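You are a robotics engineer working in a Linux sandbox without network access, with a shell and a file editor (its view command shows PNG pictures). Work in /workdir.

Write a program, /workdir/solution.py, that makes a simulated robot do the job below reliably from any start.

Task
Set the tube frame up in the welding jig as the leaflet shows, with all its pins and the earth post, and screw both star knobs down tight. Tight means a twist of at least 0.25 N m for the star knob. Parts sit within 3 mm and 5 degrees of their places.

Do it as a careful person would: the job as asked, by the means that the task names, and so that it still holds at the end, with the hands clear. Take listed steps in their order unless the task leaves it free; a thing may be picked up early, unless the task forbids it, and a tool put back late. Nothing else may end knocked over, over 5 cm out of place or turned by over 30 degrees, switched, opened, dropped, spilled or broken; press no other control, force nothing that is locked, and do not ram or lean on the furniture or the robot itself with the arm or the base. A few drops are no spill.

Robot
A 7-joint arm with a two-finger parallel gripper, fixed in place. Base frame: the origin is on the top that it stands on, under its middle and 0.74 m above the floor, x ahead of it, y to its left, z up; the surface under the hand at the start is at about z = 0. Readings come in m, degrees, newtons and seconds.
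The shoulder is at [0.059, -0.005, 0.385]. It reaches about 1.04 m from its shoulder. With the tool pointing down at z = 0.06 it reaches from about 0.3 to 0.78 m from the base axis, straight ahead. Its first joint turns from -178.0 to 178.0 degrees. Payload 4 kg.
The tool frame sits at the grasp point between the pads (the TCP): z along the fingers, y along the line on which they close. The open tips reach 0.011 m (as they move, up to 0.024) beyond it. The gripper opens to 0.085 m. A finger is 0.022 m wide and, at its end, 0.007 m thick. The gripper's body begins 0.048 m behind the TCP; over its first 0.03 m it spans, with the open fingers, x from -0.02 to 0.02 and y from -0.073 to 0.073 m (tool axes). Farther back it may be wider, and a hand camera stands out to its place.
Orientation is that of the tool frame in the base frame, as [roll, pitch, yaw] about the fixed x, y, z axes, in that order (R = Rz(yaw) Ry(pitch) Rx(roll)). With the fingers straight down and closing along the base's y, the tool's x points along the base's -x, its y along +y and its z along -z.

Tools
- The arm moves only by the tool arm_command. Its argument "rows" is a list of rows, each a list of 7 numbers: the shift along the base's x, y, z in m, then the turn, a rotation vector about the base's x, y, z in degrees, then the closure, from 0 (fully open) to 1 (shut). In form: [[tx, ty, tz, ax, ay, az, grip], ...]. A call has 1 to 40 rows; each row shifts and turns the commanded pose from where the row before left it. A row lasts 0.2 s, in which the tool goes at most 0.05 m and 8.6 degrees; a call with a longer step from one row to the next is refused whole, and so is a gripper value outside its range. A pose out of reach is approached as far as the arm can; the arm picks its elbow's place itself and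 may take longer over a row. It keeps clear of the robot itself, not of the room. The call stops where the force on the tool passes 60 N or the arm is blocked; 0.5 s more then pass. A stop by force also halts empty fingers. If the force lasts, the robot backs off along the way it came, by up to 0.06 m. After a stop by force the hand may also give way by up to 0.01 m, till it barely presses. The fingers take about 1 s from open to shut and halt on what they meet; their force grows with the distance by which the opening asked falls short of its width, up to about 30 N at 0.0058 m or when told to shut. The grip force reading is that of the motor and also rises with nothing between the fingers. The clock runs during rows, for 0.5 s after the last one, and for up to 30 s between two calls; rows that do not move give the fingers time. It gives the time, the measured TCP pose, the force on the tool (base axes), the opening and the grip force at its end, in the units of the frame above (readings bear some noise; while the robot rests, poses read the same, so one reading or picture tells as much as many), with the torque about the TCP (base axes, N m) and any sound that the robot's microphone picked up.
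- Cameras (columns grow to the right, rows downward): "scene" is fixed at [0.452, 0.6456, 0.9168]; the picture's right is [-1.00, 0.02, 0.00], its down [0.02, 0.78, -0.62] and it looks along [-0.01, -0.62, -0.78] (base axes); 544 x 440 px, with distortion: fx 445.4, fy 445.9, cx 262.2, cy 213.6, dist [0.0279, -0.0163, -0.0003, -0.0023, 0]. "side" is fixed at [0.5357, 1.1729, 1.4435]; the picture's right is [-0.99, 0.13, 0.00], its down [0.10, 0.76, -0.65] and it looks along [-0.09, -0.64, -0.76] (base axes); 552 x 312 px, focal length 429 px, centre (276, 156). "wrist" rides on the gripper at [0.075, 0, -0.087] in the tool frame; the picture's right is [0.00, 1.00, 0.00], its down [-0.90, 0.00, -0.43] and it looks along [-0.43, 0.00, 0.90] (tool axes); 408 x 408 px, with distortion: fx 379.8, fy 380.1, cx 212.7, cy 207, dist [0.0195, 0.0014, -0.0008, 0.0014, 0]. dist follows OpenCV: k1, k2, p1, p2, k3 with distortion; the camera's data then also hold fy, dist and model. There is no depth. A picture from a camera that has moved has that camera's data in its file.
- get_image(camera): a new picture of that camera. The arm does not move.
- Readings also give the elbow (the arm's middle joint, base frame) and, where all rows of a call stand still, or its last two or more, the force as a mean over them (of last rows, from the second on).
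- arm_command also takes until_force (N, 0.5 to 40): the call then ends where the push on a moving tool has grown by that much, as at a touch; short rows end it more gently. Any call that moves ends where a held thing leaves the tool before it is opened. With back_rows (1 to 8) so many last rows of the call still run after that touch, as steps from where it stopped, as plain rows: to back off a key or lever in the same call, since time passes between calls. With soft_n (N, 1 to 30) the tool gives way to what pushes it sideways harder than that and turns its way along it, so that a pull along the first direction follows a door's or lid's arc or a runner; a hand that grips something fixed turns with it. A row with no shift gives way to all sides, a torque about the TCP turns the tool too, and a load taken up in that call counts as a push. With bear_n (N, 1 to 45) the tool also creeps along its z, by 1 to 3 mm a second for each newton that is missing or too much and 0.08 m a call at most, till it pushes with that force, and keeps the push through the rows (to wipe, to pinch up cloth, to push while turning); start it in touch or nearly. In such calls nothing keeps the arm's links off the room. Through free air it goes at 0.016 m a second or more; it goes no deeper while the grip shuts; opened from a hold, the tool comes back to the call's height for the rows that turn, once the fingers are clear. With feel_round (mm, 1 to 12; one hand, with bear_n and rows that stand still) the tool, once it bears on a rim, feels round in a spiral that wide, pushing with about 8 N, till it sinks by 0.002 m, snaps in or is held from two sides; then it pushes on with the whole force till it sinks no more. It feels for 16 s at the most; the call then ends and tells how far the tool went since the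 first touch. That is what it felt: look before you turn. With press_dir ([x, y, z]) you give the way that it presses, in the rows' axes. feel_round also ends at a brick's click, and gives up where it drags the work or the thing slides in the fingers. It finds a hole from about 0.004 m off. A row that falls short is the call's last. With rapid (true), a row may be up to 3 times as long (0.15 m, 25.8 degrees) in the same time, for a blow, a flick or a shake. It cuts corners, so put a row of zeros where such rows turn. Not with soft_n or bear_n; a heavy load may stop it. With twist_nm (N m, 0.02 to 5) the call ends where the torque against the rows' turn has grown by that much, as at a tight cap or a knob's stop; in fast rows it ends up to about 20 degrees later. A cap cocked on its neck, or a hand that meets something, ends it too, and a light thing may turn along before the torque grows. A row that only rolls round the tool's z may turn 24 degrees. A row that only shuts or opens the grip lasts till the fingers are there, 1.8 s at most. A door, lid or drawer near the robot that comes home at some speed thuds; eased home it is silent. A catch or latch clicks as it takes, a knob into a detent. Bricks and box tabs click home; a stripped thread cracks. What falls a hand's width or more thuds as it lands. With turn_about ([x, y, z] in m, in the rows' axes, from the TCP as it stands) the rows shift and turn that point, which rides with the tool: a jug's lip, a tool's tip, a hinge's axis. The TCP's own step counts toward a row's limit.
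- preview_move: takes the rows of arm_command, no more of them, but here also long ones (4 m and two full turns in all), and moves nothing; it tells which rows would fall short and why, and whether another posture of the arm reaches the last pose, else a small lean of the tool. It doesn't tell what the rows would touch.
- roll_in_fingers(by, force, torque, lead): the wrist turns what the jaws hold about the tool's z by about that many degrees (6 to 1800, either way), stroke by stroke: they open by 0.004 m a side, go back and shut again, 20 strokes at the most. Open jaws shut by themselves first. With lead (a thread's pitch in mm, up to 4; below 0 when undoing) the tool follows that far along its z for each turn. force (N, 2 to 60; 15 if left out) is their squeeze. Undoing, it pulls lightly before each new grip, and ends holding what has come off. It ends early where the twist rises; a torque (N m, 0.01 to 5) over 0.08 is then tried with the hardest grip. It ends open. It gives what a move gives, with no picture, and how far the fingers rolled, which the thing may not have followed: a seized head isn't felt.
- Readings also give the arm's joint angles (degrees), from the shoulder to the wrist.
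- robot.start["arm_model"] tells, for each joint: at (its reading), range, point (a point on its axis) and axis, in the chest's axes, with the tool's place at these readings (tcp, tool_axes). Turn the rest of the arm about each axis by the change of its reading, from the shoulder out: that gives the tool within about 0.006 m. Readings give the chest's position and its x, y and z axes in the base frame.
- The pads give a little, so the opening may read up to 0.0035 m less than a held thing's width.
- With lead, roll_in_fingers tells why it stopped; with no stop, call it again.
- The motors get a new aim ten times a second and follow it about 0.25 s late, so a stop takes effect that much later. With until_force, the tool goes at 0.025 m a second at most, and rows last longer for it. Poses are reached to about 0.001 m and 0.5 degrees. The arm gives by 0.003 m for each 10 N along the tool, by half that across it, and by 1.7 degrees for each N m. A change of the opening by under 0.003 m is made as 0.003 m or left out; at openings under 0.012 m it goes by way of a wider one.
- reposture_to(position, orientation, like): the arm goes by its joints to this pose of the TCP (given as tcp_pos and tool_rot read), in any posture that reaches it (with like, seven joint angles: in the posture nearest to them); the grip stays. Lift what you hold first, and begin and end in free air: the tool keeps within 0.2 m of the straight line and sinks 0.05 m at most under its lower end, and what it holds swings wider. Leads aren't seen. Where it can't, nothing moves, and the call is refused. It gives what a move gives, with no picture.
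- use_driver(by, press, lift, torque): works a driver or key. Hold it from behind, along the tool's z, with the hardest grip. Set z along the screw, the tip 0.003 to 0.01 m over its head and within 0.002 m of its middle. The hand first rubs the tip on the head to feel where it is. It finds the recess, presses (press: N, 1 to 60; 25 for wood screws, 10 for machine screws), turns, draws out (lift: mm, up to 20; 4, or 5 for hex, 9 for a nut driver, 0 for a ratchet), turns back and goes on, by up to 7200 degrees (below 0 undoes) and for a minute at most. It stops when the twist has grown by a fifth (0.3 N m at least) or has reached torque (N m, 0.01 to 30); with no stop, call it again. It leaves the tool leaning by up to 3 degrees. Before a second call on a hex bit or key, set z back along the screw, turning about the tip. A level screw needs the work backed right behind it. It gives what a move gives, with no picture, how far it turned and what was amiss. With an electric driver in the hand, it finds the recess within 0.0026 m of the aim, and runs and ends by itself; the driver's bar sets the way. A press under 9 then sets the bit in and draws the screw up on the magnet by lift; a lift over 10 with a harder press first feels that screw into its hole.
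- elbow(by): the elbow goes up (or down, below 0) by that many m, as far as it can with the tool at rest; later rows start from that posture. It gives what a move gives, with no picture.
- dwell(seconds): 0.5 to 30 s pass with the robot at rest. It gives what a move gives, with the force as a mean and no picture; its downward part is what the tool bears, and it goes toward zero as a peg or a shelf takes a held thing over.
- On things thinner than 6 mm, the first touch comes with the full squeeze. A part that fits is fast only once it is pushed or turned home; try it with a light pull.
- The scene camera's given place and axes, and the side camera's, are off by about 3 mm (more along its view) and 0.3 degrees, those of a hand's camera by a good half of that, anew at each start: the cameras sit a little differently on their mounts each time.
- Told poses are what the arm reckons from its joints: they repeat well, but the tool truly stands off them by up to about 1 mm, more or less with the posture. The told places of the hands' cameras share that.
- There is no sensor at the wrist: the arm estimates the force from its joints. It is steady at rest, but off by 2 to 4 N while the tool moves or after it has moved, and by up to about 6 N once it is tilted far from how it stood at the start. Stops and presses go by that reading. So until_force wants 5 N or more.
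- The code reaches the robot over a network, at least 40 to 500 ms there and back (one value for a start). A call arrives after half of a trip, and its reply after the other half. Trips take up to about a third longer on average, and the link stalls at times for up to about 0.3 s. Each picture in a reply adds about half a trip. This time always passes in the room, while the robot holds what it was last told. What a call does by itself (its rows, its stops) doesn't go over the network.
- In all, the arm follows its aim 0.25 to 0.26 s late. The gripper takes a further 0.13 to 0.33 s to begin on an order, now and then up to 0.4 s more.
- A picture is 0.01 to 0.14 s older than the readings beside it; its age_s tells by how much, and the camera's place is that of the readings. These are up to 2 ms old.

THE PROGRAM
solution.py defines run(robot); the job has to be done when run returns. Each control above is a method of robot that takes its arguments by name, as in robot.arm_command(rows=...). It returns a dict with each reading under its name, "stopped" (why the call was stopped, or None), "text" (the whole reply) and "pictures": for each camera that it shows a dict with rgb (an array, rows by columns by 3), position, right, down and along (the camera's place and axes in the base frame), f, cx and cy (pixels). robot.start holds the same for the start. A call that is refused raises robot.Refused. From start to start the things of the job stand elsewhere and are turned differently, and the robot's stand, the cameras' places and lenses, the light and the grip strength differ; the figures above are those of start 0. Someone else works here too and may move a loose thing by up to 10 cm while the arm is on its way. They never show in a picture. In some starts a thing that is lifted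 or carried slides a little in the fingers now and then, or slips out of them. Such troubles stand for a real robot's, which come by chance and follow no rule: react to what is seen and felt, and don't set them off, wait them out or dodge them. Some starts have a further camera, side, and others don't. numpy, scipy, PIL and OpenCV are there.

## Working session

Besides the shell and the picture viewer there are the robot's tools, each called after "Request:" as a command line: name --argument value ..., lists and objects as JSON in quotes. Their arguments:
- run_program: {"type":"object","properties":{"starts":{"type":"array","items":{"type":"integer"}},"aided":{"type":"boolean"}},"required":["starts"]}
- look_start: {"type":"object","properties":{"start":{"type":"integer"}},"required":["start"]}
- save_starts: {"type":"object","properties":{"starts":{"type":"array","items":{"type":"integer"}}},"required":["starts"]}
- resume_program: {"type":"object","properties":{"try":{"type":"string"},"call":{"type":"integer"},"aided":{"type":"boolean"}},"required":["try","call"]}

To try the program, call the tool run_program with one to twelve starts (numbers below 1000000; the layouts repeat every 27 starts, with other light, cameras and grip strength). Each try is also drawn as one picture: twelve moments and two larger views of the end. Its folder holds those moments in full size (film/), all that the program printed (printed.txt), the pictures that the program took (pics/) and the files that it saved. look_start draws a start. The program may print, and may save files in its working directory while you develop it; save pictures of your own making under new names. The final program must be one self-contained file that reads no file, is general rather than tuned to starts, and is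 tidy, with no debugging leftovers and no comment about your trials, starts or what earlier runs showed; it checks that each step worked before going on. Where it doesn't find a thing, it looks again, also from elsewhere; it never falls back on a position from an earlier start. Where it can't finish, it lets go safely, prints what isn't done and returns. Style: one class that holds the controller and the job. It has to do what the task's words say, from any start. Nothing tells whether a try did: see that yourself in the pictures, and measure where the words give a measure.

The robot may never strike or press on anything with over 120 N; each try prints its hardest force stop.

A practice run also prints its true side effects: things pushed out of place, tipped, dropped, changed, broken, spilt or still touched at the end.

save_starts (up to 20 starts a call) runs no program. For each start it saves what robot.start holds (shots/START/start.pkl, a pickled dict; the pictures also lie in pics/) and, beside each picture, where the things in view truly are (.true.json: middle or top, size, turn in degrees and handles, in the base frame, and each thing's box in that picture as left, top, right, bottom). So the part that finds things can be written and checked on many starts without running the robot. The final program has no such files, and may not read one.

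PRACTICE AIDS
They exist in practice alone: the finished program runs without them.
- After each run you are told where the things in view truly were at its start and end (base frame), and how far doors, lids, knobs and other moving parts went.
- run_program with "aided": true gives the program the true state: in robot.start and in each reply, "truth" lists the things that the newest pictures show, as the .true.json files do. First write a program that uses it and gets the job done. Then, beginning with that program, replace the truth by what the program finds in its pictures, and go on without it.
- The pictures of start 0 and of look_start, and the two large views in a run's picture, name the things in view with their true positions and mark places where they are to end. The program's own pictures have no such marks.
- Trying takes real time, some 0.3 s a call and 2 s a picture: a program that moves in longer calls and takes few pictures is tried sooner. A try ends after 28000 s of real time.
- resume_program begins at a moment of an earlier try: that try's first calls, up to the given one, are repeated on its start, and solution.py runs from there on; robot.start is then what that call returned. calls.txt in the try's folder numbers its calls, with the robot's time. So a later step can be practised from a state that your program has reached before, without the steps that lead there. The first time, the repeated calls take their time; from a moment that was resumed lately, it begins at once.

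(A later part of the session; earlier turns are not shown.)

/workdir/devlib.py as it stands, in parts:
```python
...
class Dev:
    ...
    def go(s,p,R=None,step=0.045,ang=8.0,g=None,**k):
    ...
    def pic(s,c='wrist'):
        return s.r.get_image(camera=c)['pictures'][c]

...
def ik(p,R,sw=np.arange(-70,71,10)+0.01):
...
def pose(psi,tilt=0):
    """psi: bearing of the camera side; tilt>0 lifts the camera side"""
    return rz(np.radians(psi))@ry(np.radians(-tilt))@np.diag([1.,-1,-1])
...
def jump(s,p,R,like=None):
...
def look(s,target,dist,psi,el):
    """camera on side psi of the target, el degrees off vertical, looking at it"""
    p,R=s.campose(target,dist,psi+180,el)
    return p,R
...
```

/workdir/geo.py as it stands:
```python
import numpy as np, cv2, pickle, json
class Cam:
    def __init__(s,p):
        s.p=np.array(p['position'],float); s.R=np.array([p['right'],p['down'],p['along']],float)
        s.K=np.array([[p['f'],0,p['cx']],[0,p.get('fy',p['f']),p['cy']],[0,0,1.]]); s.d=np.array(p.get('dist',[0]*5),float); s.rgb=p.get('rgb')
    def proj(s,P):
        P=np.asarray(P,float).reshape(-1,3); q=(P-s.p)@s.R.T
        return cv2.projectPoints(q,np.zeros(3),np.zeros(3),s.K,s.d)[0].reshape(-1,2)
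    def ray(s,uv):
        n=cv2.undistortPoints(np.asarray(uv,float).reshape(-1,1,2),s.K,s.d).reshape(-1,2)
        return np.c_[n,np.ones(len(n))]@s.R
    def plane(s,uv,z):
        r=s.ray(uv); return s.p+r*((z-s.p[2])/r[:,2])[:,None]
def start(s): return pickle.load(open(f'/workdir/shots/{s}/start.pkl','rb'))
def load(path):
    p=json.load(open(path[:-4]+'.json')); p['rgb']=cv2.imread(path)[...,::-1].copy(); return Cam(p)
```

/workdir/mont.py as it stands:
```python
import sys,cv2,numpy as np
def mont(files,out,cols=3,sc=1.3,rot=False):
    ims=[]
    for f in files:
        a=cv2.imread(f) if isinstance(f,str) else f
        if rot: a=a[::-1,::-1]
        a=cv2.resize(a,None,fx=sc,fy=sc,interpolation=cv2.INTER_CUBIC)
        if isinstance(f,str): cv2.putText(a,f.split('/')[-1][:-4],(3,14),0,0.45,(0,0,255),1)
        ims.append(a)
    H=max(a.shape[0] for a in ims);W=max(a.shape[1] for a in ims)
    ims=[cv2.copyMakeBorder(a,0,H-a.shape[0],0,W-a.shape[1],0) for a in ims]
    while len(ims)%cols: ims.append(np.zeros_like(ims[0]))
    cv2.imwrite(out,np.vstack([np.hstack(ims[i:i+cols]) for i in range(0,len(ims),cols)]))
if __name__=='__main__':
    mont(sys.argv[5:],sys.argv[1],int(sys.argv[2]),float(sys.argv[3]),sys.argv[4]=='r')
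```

```bash
cd /workdir; grep -v "^\[{" runs/005_start0/printed.txt | cut -c1-230; ls runs/005_start0/pics/*.png | tr '\n' ' ' | sed 's#runs/005_start0/pics/##g'
```

```text
jump [0.45 0.1  0.35] err [0.3 0.4 0. ] [-0.1  0.2 -0.2] dt 11.5 dq 214 like [14 16  0 98  0 66 76] got [12.4, 16.3, -2.5, 98.0, 0.9, 66.0, 74.7] [0.2, -1.6, 0.0] None
jump [0.45 0.38 0.52] err [0.  0.3 0.2] [-0.1 -0.2  0.3] dt 6.8 dq 118 like [ 44  36   0  34   0 110 -44] got [45.0, 36.1, 2.2, 34.4, -1.2, 109.4, -43.3] [-0.5, -0.8, -2.1] None
jump [0.449 0.484 0.585] err [ 0.3 -0.  -0.3] [-0.3 -0.1  0.1] dt 4.1 dq 68 like [  32   19    0   71  -47   64 -112] got [32.7, 19.5, 0.8, 71.0, -46.6, 64.6, -111.7] [-1.1, 0.4, -0.9] None
grip 0 0.0852 0.1 23.2 None
grip 0.4 0.0512 0.0 24.8 None
grip 0.7 0.0252 0.1 26.4 None
grip 1 0.0 22.4 28.1 None
jump [0.449 0.484 0.585] err [ 0.3 -0.4 -0.1] [-0.  -0.1 -0.2] dt 14.2 dq 262 like [ 18  20 -22  71 -36  60 153] got [15.9, 21.3, -25.5, 70.7, -34.3, 59.0, 151.5] [-1.6, 1.7, 0.2] None
grip 0 0.0852 0.1 44.2 None
jump [0.449 0.484 0.585] err [ 0.3 -0.3  0.2] [-0.2 -0.1  0. ] dt 9.7 dq 174 like [ 32  19   0  71 -47  64 -22] got [31.6, 19.4, -0.8, 71.0, -46.0, 64.2, -22.0] [-0.9, 1.6, 0.1] None
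grip 0.7 0.0252 0.0 55.6 None
grip 0 0.0852 0.0 57.5 None
37.08904504776001
jump [0.5  0.25 0.3 ] err [-0.3 -0.4 -0.7] [-0.   0.1  0. ] dt 3.1 dq 46 like [30 32  0 83  0 65  0] got [29.3, 31.8, -0.1, 83.3, 0.0, 65.0, 0.5] [0.1, 1.5, 0.1] None
jump [0.427 0.244 0.119] err [-0.1 -0.1 -0.1] [-0.3 -0.1  0.1] dt 5.6 dq 96 like [ 70  47  28 116  17  18 -98] got [71.5, 46.1, 29.6, 116.7, 15.4, 17.5, -95.2] [0.3, 2.0, -0.4] None
go [0.4269 0.2441 0.0692] err mm [ 0.2 -0.4 -0.6] deg [-0.  -0.1 -0.1] F [-0.3, 0.8, -0.2] gap 0.0852 t 67.2 None [71.0, 53.7, 29.0, 116.5, 13.5, 10.7, -96.8]
go [0.4269 0.2441 0.1492] err mm [-0.1 -0.1  0.8] deg [ 0.3 -0.1  0. ] F [0.3, 1.2, -1.3] gap 0.0852 t 68.3 None [72.0, 41.5, 30.5, 116.7, 14.7, 21.3, -92.7]
jump [0.448 0.26  0.164] err [0.4 0.1 0. ] [ 0.3 -0.1 -0.3] dt 7.3 dq 130 like [49 50  0 85 25 67 37] got [48.0, 50.0, -0.6, 84.7, 25.1, 66.7, 36.8] [0.9, 1.4, -1.7] None
go [0.4476 0.2597 0.1137] err mm [-0.5  0.3 -0.6] deg [0.1 0.  0.2] F [-0.2, 1.2, -0.6] gap 0.0852 t 76.6 None [48.4, 55.2, -0.2, 85.2, 26.1, 61.6, 34.6]
go [0.4476 0.2597 0.1937] err mm [-0.5 -0.1  0.1] deg [0.4 0.1 0.2] F [-0.3, 1.5, -2.4] gap 0.0852 t 77.7 None [47.6, 47.1, -1.5, 84.2, 25.1, 69.8, 38.3]
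jump [0.627 0.35  0.111] err [ 0.  -0.2 -0.2] [ 0.1 -0.1  0.3] dt 7.0 dq 124 like [ 48  62  11  67  20  46 -87] got [48.5, 61.3, 12.5, 68.2, 19.3, 44.7, -86.0] [-1.9, -0.6, 0.6] None
go [0.6269 0.3501 0.0612] err mm [-0.1  0.2 -0.4] deg [0.  0.  0.2] F [-0.2, 0.6, -1.5] gap 0.0852 t 85.7 None [48.9, 66.4, 13.2, 67.3, 19.0, 41.2, -87.8]
go [0.6269 0.3501 0.1412] err mm [ 0.5 -0.5  0.4] deg [0.1 0.1 0.1] F [0.1, 1.1, -1.3] gap 0.0852 t 86.9 None [48.4, 58.7, 12.6, 67.6, 18.3, 47.8, -84.0]
no ik [0.64758821 0.36569181 0.15565965]
go [0.6476 0.3657 0.1057] err mm [-6.5 -4.9  7.3] deg [  8.3 -11.6 -24.1] F [0.0, 0.8, -1.1] gap 0.0852 t 90.7 None [40.7, 88.3, -7.0, 2.1, 27.7, 100.8, 33.8]
go [0.6476 0.3657 0.1857] err mm [ -5.4  -4.7 -49. ] deg [ 0.3 -0.2  0.1] F [-0.3, 1.2, -2.6] gap 0.0852 t 92.0 None [40.7, 86.5, -6.4, 1.8, 27.3, 102.3, 34.6]
jump [0.705 0.239 0.129] err [ 0.  -0.3  0.2] [ 0.2 -0.1 -0.1] dt 6.2 dq 108 like [ 36  60  12  68  19  41 -74] got [35.5, 59.4, 11.8, 68.6, 18.3, 41.0, -73.4] [-0.2, 2.5, -0.4] None
go [0.7049 0.2391 0.0792] err mm [-0.2  0.3  0.2] deg [ 0.  -0.1 -0.1] F [-0.2, 1.1, -0.9] gap 0.0852 t 99.2 None [36.1, 64.2, 12.8, 68.6, 18.2, 36.6, -75.4]
go [0.7049 0.2391 0.1592] err mm [-0.4  0.9 -0.7] deg [ 0.1 -0.  -0.1] F [0.5, 0.1, 0.3] gap 0.0852 t 101.0 None [35.6, 56.9, 11.9, 68.0, 17.5, 43.9, -71.7]
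no ik [0.72558821 0.25469181 0.17365965]
go [0.7256 0.2547 0.1237] err mm [-6.1 -4.7  7. ] deg [  8.3 -11.7 -24.2] F [-0.6, 0.3, -1.4] gap 0.0852 t 105.6 None [30.1, 86.7, -6.0, 2.4, 28.4, 98.0, 44.2]
go [0.7256 0.2547 0.2037] err mm [ -5.4  -3.2 -48.8] deg [ 0.2 -0.4  0.2] F [0.4, 1.2, -1.6] gap 0.0852 t 107.1 None [30.2, 84.8, -4.5, 2.5, 27.1, 99.3, 44.9]
70.30348873138428
000_scene.png 000_side.png 000_wrist.png 007_scene.png 008_wrist.png 010_scene.png 011_wrist.png 013_scene.png 014_wrist.png 016_scene.png 017_wrist.png 021_scene.png 025_scene.png 031_wrist.png 036_wrist.png 041_wrist.png 045_wrist.png 050_wrist.png 054_wrist.png 
```

```bash
cd /workdir; python3 -c "
import cv2
from mont import mont
P='runs/005_start0/pics/'
mont([cv2.imread(P+f'{k}_scene.png')[0:380,120:400] for k in ('007','010','013','016','021','025')],'v/a.png',3,1.8)
mont([P+f'{k}_wrist.png' for k in ('031','036','041','045','050','054')],'v/b.png',3,1.4)
"
```

```text
(no output)
```

View /workdir/v/a.png

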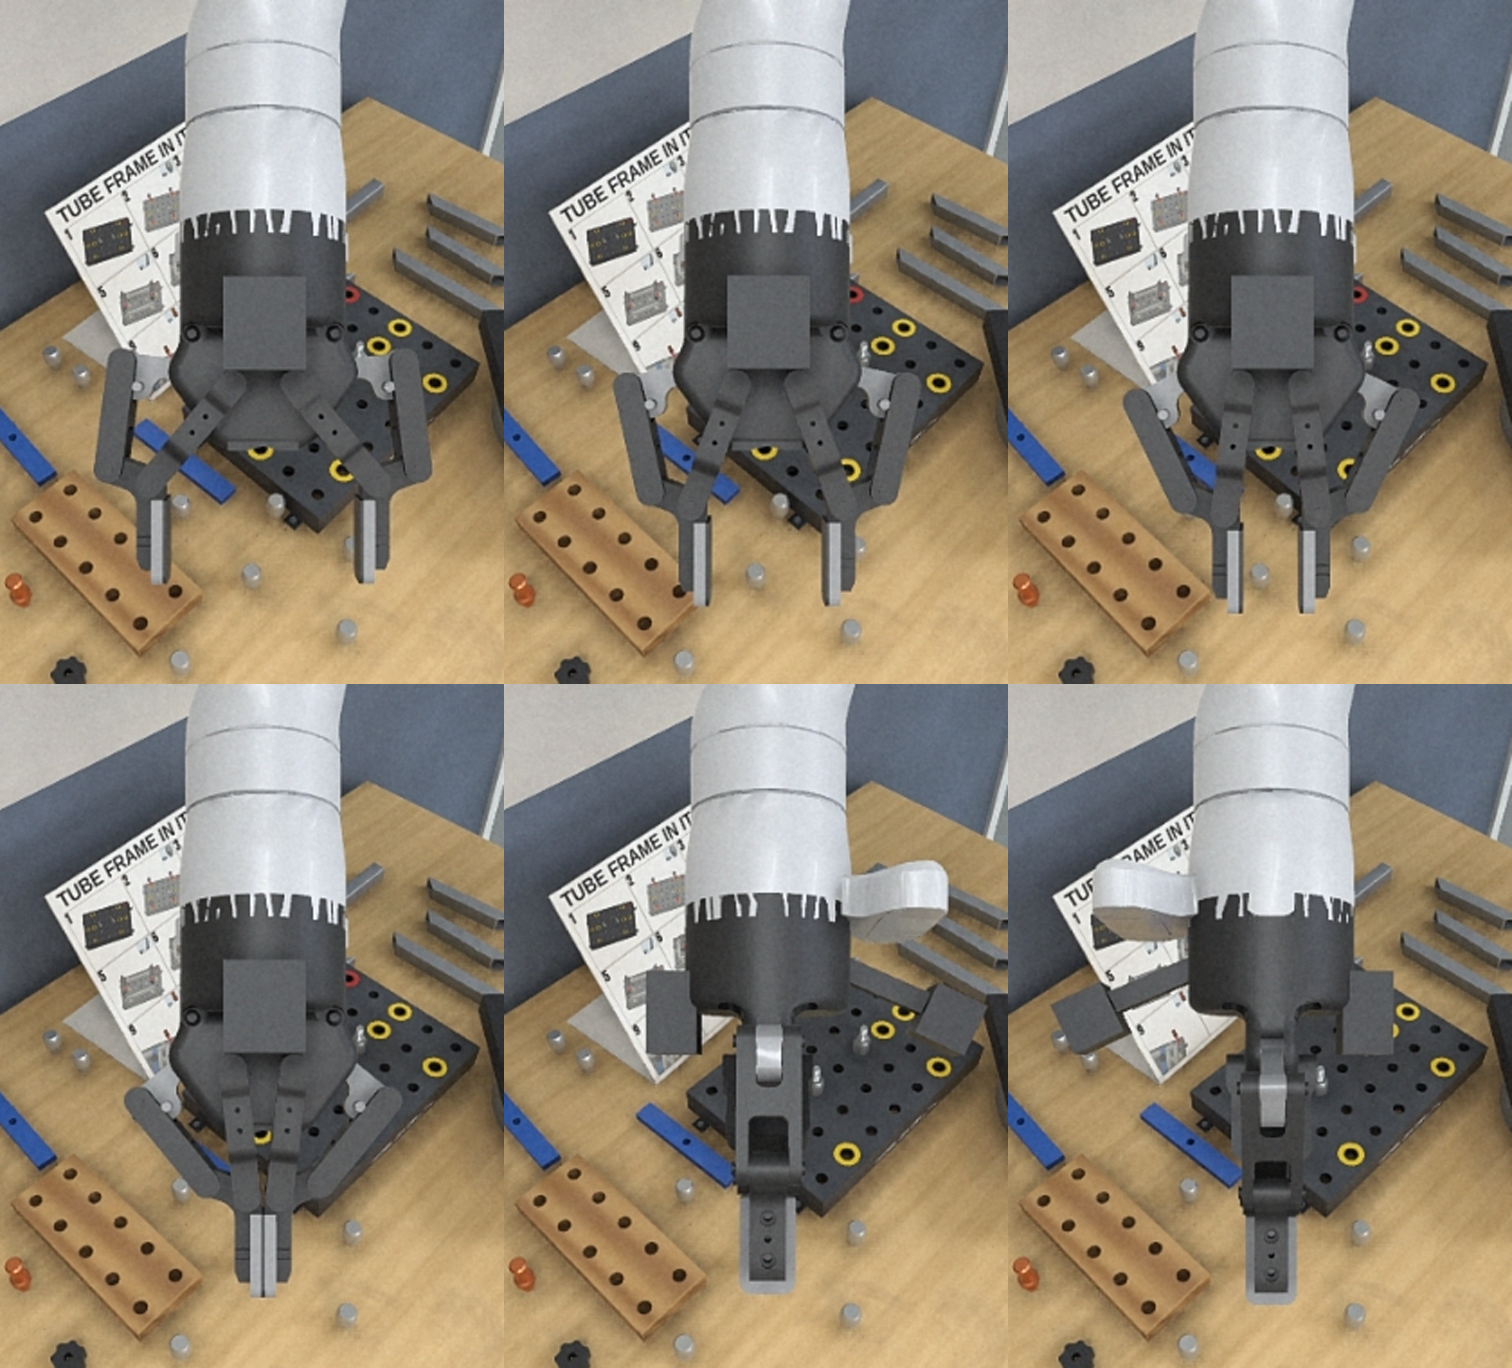

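View /workdir/v/b.png

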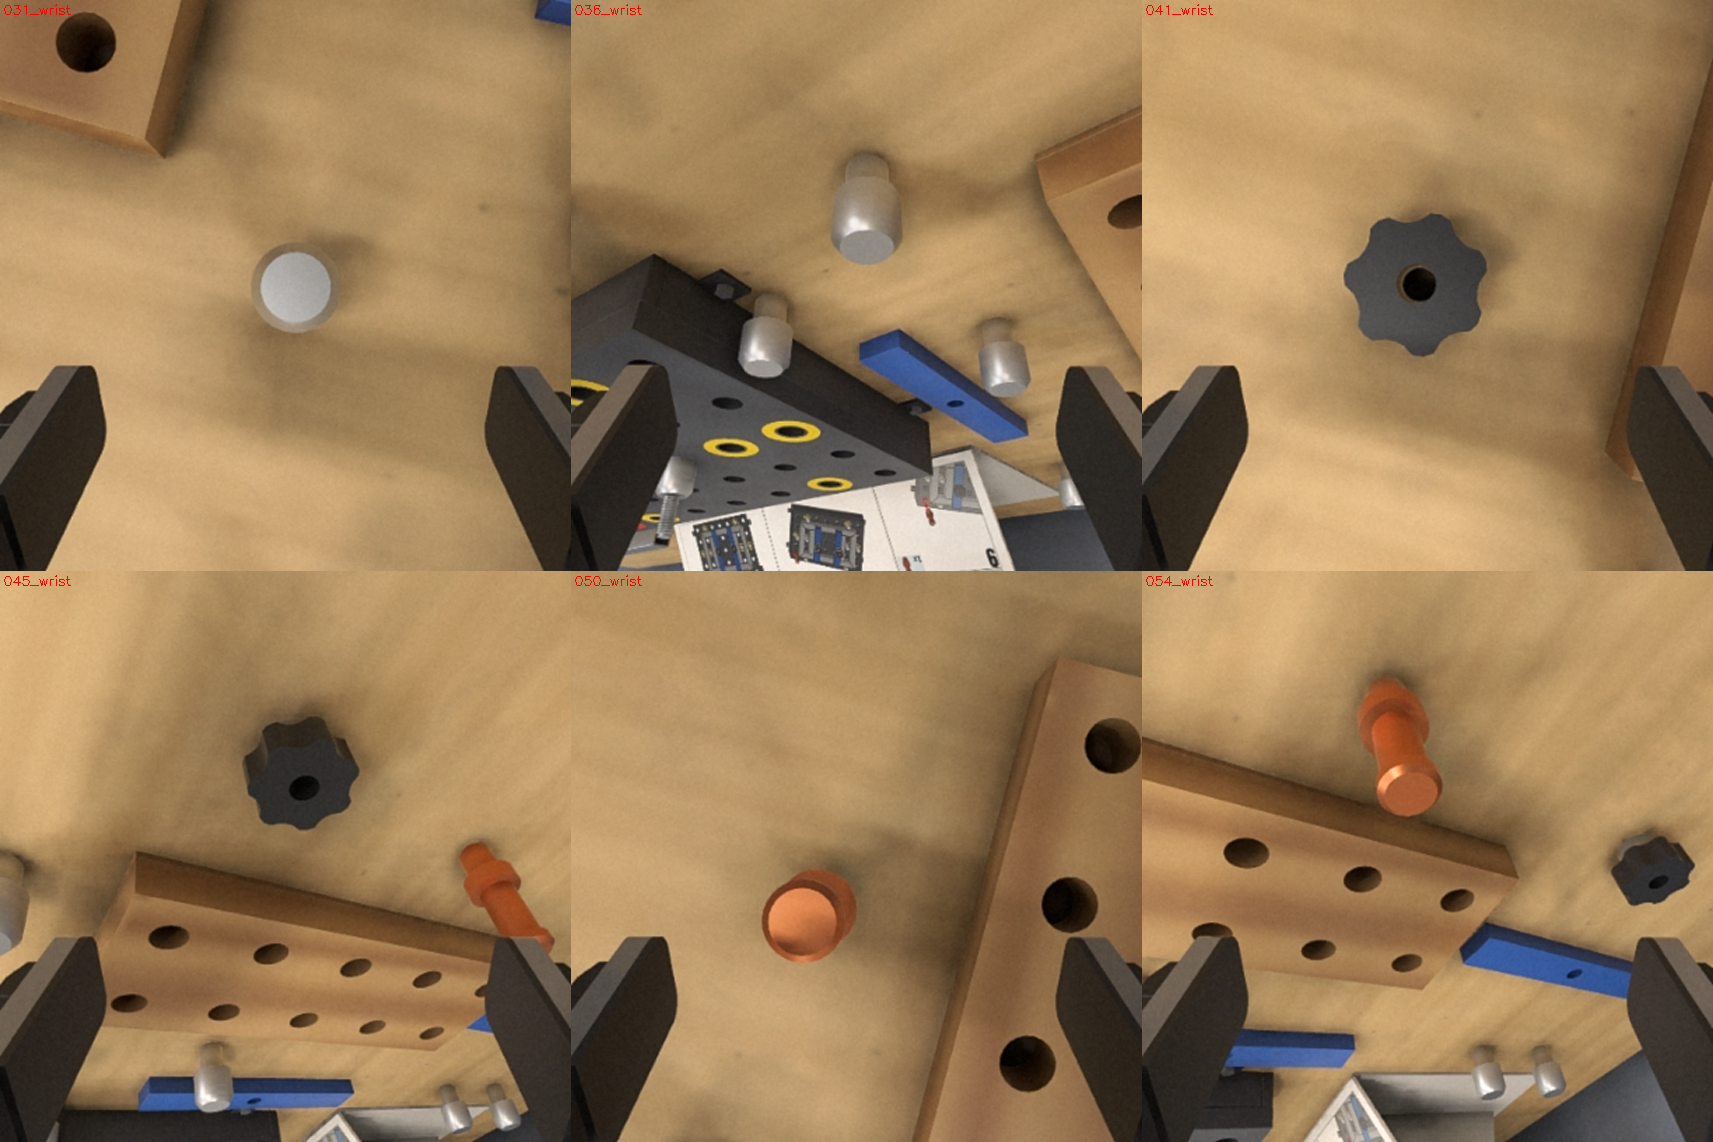

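```bash
cd /workdir; cat > rect.py <<'E'
from geo import *
def rect(c,o,u,v,ur,vr,res=0.00025,grid=0.01):
    us=np.arange(ur[0],ur[1],res); vs=np.arange(vr[0],vr[1],res)
    U,V=np.meshgrid(us,vs); P=np.asarray(o)+U[...,None]*np.asarray(u)+V[...,None]*np.asarray(v)
    uv=c.proj(P).reshape(*U.shape,2).astype(np.float32)
    im=cv2.remap(c.rgb[...,::-1],uv[...,0],uv[...,1],cv2.INTER_CUBIC)
    g=im.copy()
    for x in np.arange(np.ceil(ur[0]/grid),ur[1]/grid)*grid:
        i=int(round((x-ur[0])/res)); cv2.line(g,(i,0),(i,len(vs)),(0,255,0),1); cv2.putText(im,'%d'%round(x*1000),(i+1,12),0,0.33,(0,0,255),1)
    for x in np.arange(np.ceil(vr[0]/grid),vr[1]/grid)*grid:
        i=int(round((x-vr[0])/res)); cv2.line(g,(0,i),(len(us),i),(0,255,0),1); cv2.putText(im,'%d'%round(x*1000),(1,i-1),0,0.33,(0,0,255),1)
    return cv2.addWeighted(im,0.78,g,0.22,0)
E
python3 -c "
from rect import *
P='runs/005_start0/pics/'
cam=start(0)['pictures']['scene']; al,rt,dn=cam['along'],cam['right'],cam['down']
o=cam['position']+al*0.36+dn*0.08
ims=[rect(load(P+f'{k}_scene.png'),o-al*off,rt,dn,(-0.1,0.1),(-0.17,0.035),0.00035) for k,off in (('007',0.011),('013',0.011),('025',0))]
cv2.imwrite('v/a.png',np.hstack(ims))
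"
cat > solution.py <<'E'
import sys,os,time
sys.path.insert(0,'/workdir')
from devlib import *
def run(robot):
    d=Dev(robot)
    d.jump([0.45,-0.05,0.35],pose(120))
    d.jump([0.5,0.25,0.3],pose(120))
    def side(t,psi,dist,h,el=78):
        p,R=d.look([t[0],t[1],h-dist*np.cos(np.radians(el))],dist,psi,el)
        if d.jump(p+[0,0,0.09],R) is None: return
        d.go(p,R); d.pic(); d.go(p+[0,0,0.09])
    side([0.346,0.3],150,0.15,0.045)
    side([0.6513,0.3358],168,0.2,0.06,76)
    side([0.7305,0.2205],150,0.19,0.07,76)
    d.jump([0.45,0.2,0.25],pose(120))
    side([0.3658,-0.0137],80,0.16,0.105)
    d.jump([0.35,0.0,0.25],pose(0))
    for t,dist,psi in (([0.3658,-0.0137,0.045],0.2,0),([0.544,0.05,0.012],0.22,-43),([0.62,0.19,0.02],0.33,45)):
        p,R=d.look(t,dist,psi,0); d.jump(p,R); d.pic(); d.go(p+[0,0,0.05])
    d.jump([0.3,-0.1,0.3],pose(-30))
    for t,dist,psi in (([0.083,-0.38,0.025],0.24,-45),):
        p,R=d.look(t,dist,psi,0); d.jump(p+[0,0,0.1],R); d.go(p); d.pic()
E
```

```text
(no output)
```

View /workdir/v/a.png

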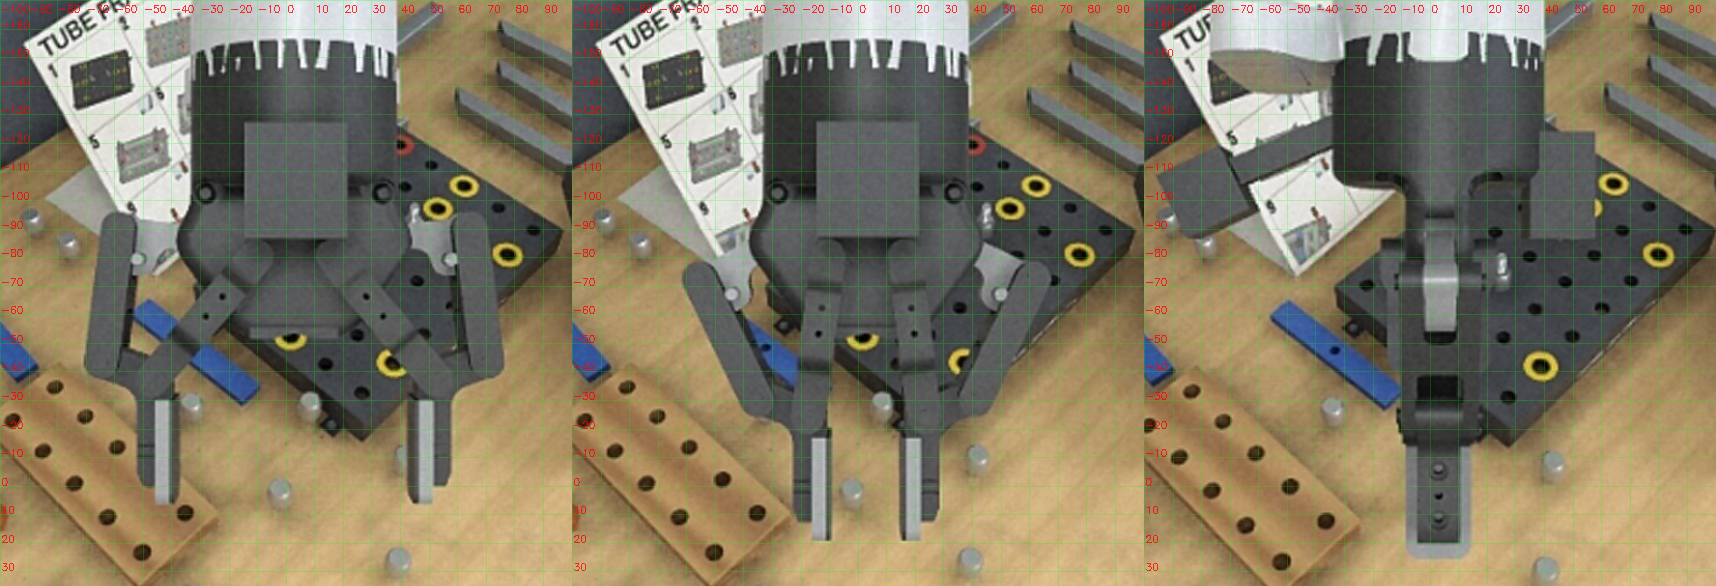

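Request:
run_program --starts '[0]'

```text
start 0: the program ran to its end; ended at 74 s after 32 calls; force stops 0; side effects: none; picture: runs/006_start0/film.png
truly, at the start (base frame, m): short mitred tube middle [0.094, -0.335, 0.013], turned -47.0 degrees; long mitred tube middle [0.381, -0.2, 0.013], turned -134.0 degrees; cross tube middle [-0.068, -0.402, 0.013], turned 139.0 degrees; clamp bar middle [0.544, 0.05, 0.006], turned -43.0 degrees; short mitred tube middle [0.072, -0.426, 0.013], turned -41.0 degrees; long mitred tube middle [0.119, -0.248, 0.013], turned -44.0 degrees; cross tube middle [0.255, -0.479, 0.013], turned 47.0 degrees; clamp bar middle [0.777, 0.012, 0.006], turned 131.0 degrees; stop pin middle [0.421, 0.134, 0.02], turned 75.0 degrees; stop pin middle [0.453, 0.229, 0.02], turned 43.0 degrees; stop pin middle [0.533, 0.331, 0.02], turned -121.0 degrees; stop pin middle [0.692, -0.085, 0.02], turned 52.0 degrees; stop pin middle [0.739, -0.122, 0.02], turned 40.0 degrees; stop pin middle [0.541, 0.132, 0.02], turned -27.0 degrees; stop pin middle [0.329, 0.196, 0.02], turned 142.0 degrees; stop pin middle [0.346, 0.3, 0.02], turned 56.0 degrees
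truly, at the end (base frame, m): short mitred tube middle [0.094, -0.335, 0.013], turned -47.0 degrees; long mitred tube middle [0.381, -0.2, 0.013], turned -134.0 degrees; cross tube middle [-0.068, -0.402, 0.013], turned 139.0 degrees; clamp bar middle [0.544, 0.05, 0.006], turned -43.0 degrees; short mitred tube middle [0.072, -0.426, 0.013], turned -41.0 degrees; long mitred tube middle [0.119, -0.248, 0.013], turned -44.0 degrees; cross tube middle [0.255, -0.479, 0.013], turned 47.0 degrees; clamp bar middle [0.777, 0.012, 0.006], turned 131.0 degrees; stop pin middle [0.421, 0.134, 0.02], turned 75.0 degrees; stop pin middle [0.453, 0.229, 0.02], turned 43.0 degrees; stop pin middle [0.533, 0.331, 0.02], turned -121.0 degrees; stop pin middle [0.692, -0.085, 0.02], turned 52.0 degrees; stop pin middle [0.739, -0.122, 0.02], turned 40.0 degrees; stop pin middle [0.541, 0.132, 0.02], turned -27.0 degrees; stop pin middle [0.329, 0.196, 0.02], turned 142.0 degrees; stop pin middle [0.346, 0.3, 0.02], turned 56.0 degrees
3, 0.7, -1.4] gap 0.0852 t 32.8 None [50.2, 68.6, 13.2, 81.3, 68.6, 39.5, 44.8]
go [0.6703 0.2553 0.1625] err mm [ 0.1 -0.4  0.8] deg [-0.   0.2  0. ] F [-0.5, 1.5, -1.6] gap 0.0852 t 34.1 None [48.7, 58.1, 10.6, 84.1, 65.5, 43.7, 54.0]
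jump [0.45 0.2  0.25] err [ 0.2 -0.6  0.3] [-0.1 -0.2 -0.1] dt 3.9 dq 64 like [ 27  28   0 102   0  51  93] got [25.6, 27.5, -2.0, 101.7, 1.4, 50.7, 91.7] [0.2, 0.5, -1.6] None
jump [0.373 0.027 0.201] err [ 0.5 -0.3  0.5] [ 0.3  0.  -0.1] dt 4.5 dq 73 like [ 37  47   0 107  34  73  18] got [36.7, 46.7, -0.2, 106.9, 34.5, 73.1, 18.5] [-1.2, 2.3, -2.1] None
go [0.3731 0.0275 0.1115] err mm [-0.1  0.1  0.1] deg [-0.3 -0.1 -0.1] F [0.5, 1.6, -1.4] gap 0.0852 t 43.5 None [37.6, 59.0, 0.8, 105.1, 36.2, 64.7, 12.3]
go [0.3731 0.0275 0.2015] err mm [-0.3 -0.3  0.4] deg [ 0.  -0.2  0. ] F [0.8, 1.1, -1.5] gap 0.0852 t 44.7 None [36.7, 46.8, -0.3, 107.0, 34.7, 73.1, 18.0]
jump [0.35 0.   0.25] err [ 0.5  0.5 -0.9] [0.1 0.2 0.2] dt 3.3 dq 36 like [  0  12   0 128   0  41   0] got [0.7, 11.8, 1.1, 127.4, -0.4, 41.1, 0.9] [-0.9, 0.5, -1.6] None
no ik [ 0.3356245 -0.0137     0.1341749]
go [ 0.3356 -0.0137  0.1842] err mm [ 0.1  0.5 -0.4] deg [0.1 0.3 0.2] F [-0.8, 1.9, -0.6] gap 0.0852 t 49.1 None [-2.2, 20.4, 1.2, 135.0, -1.2, 24.9, 4.6]
jump [0.522 0.071 0.121] err [-0.   0.9 -0.3] [-0.1  0.3 -0.1] dt 5.1 dq 87 like [ 43  46  28 116  18  12 -85] got [44.0, 45.6, 29.0, 116.6, 15.6, 12.2, -82.6] [-0.6, 0.2, -2.2] None
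go [0.5219 0.0706 0.1712] err mm [-0.3  0.5  0.2] deg [ 0.   0.  -0.1] F [0.2, 1.2, -2.9] gap 0.0852 t 55.3 None [44.4, 38.3, 29.5, 115.9, 16.1, 19.2, -80.1]
jump [0.599 0.169 0.239] err [-0.5  0.3 -0.6] [ 0.   0.2 -0. ] dt 7.1 dq 122 like [ -2  34 -18 102 -11  25  44] got [-3.0, 34.4, -18.5, 101.4, -9.3, 24.8, 42.3] [-1.1, 0.5, -0.8] None
go [0.5987 0.1687 0.2892] err mm [-0.2 -0.3  0.1] deg [-0.   0.2 -0.1] F [-0.8, -0.2, -0.7] gap 0.0852 t 63.5 None [-3.0, 29.6, -18.2, 97.9, -9.2, 32.7, 40.5]
jump [ 0.3 -0.1  0.3] err [-0.4  0.  -0.3] [ 0.2 -0.1 -0.2] dt 3.2 dq 47 like [-23   2   0 127   0  51  -7] got [-19.4, 1.8, 3.9, 126.8, -0.4, 51.4, -6.7] [0.2, 1.2, -0.8] None
jump [ 0.062 -0.359  0.254] err [ 0.2  0.2 -0.2] [ 0.1 -0.   0.1] dt 5.7 dq 115 like [-137   16  -33  132  -32   25   89] got [-134.5, 16.9, -30.1, 130.7, -33.4, 25.9, 90.7] [1.6, 2.5, -1.4] None
go [ 0.0617 -0.3587  0.1542] err mm [-0.3  0.3 -0.4] deg [ 0.1 -0.   0.2] F [0.8, 0.4, 0.6] gap 0.0852 t 73.6 None [-138.0, 39.1, -38.8, 136.4, -36.8, -0.8, 100.6]
```

```bash
cd /workdir
ls runs/006_start0/pics/*wrist.png | tr '\n' ' ' | sed 's#runs/006_start0/pics/##g'; python3 -c "
from rect import *
import glob
F=sorted(glob.glob('runs/006_start0/pics/*wrist.png'))[1:]
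ims=[]
for f,t,z0 in zip(F,([0.346,0.3],[0.6513,0.3358],[0.7305,0.2205],[0.3658,-0.0137]),(0,0,0,0.04)):
    c=load(f); d=np.array([*t,0])-c.p; d[2]=0; d/=np.linalg.norm(d); u=np.cross(d,[0,0,1])
    ims.append(rect(c,[*t,z0],u,[0,0,-1],(-0.028,0.028),(-0.07,0.008),0.000125,0.005))
cv2.imwrite('v/a.png',np.hstack(ims))
from mont import mont
mont(F[5:],'v/b.png',3,1.4)
"
```

```text
000_wrist.png 007_wrist.png 012_wrist.png 017_wrist.png 024_wrist.png 027_wrist.png 032_wrist.png 036_wrist.png 042_wrist.png 
```

View /workdir/v/a.png

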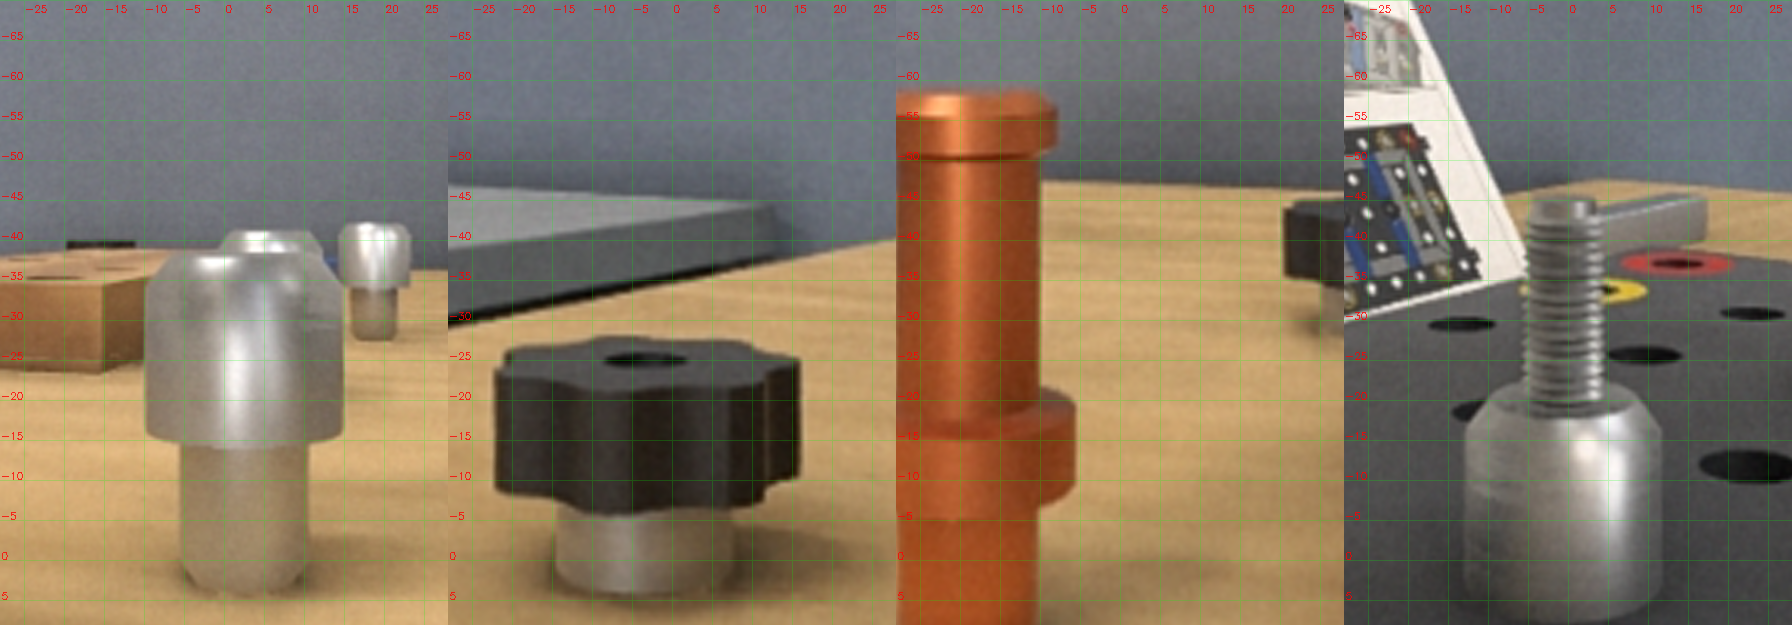

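View /workdir/v/b.png

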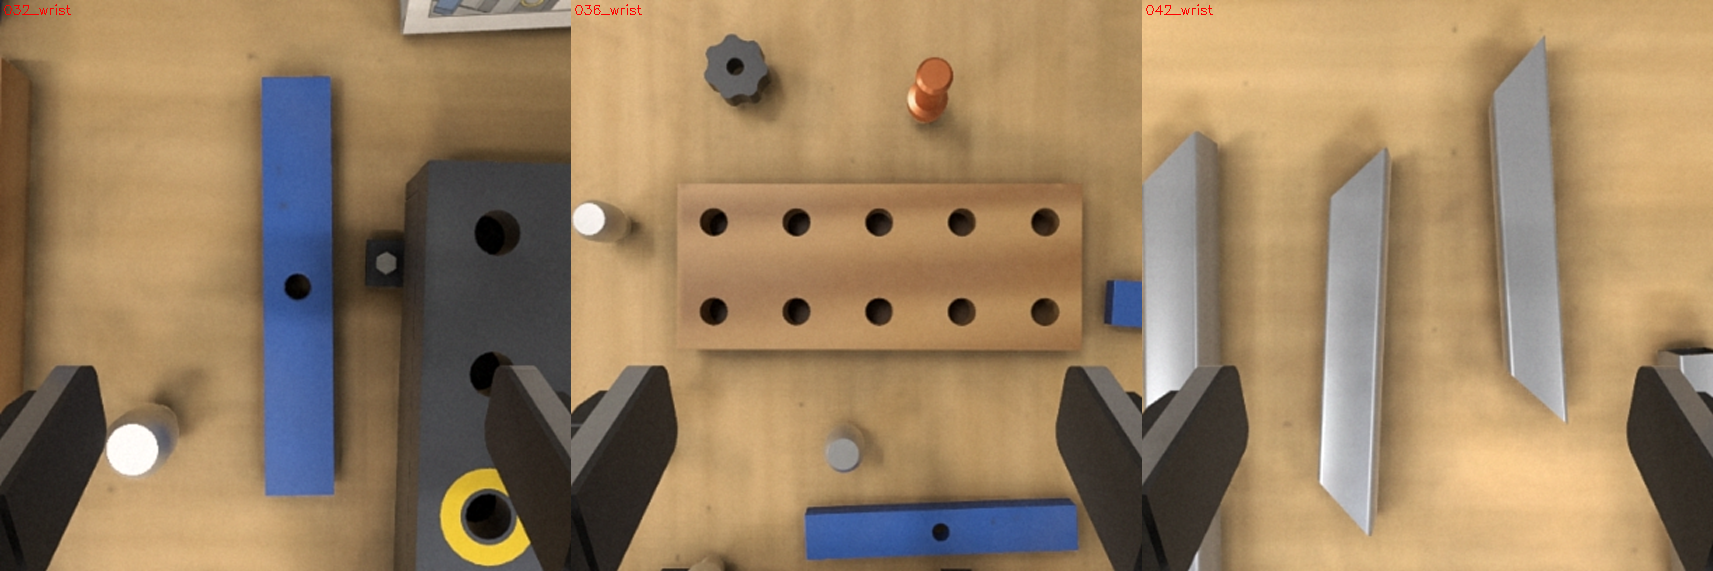

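```bash
cd /workdir
python3 -c "
from jig0 import *
from rect import rect
J=json.load(open('jigs.json'))
ims=[]
for s,k in ((0,'side'),(9,'scene'),(17,'scene'),(3,'side')):
    x,y,t=J[str(s)]; t=np.radians(t); c=Cam(start(s)['pictures'][k])
    ims.append(rect(c,[x,y,0],[np.cos(t),np.sin(t),0],[np.sin(t),-np.cos(t),0],(-0.9,0.9),(-0.65,0.5),0.002,0.1))
cv2.imwrite('v/a.png',np.vstack([np.hstack(ims[:2]),np.hstack(ims[2:])]))
"
```

```text
(no output)
```

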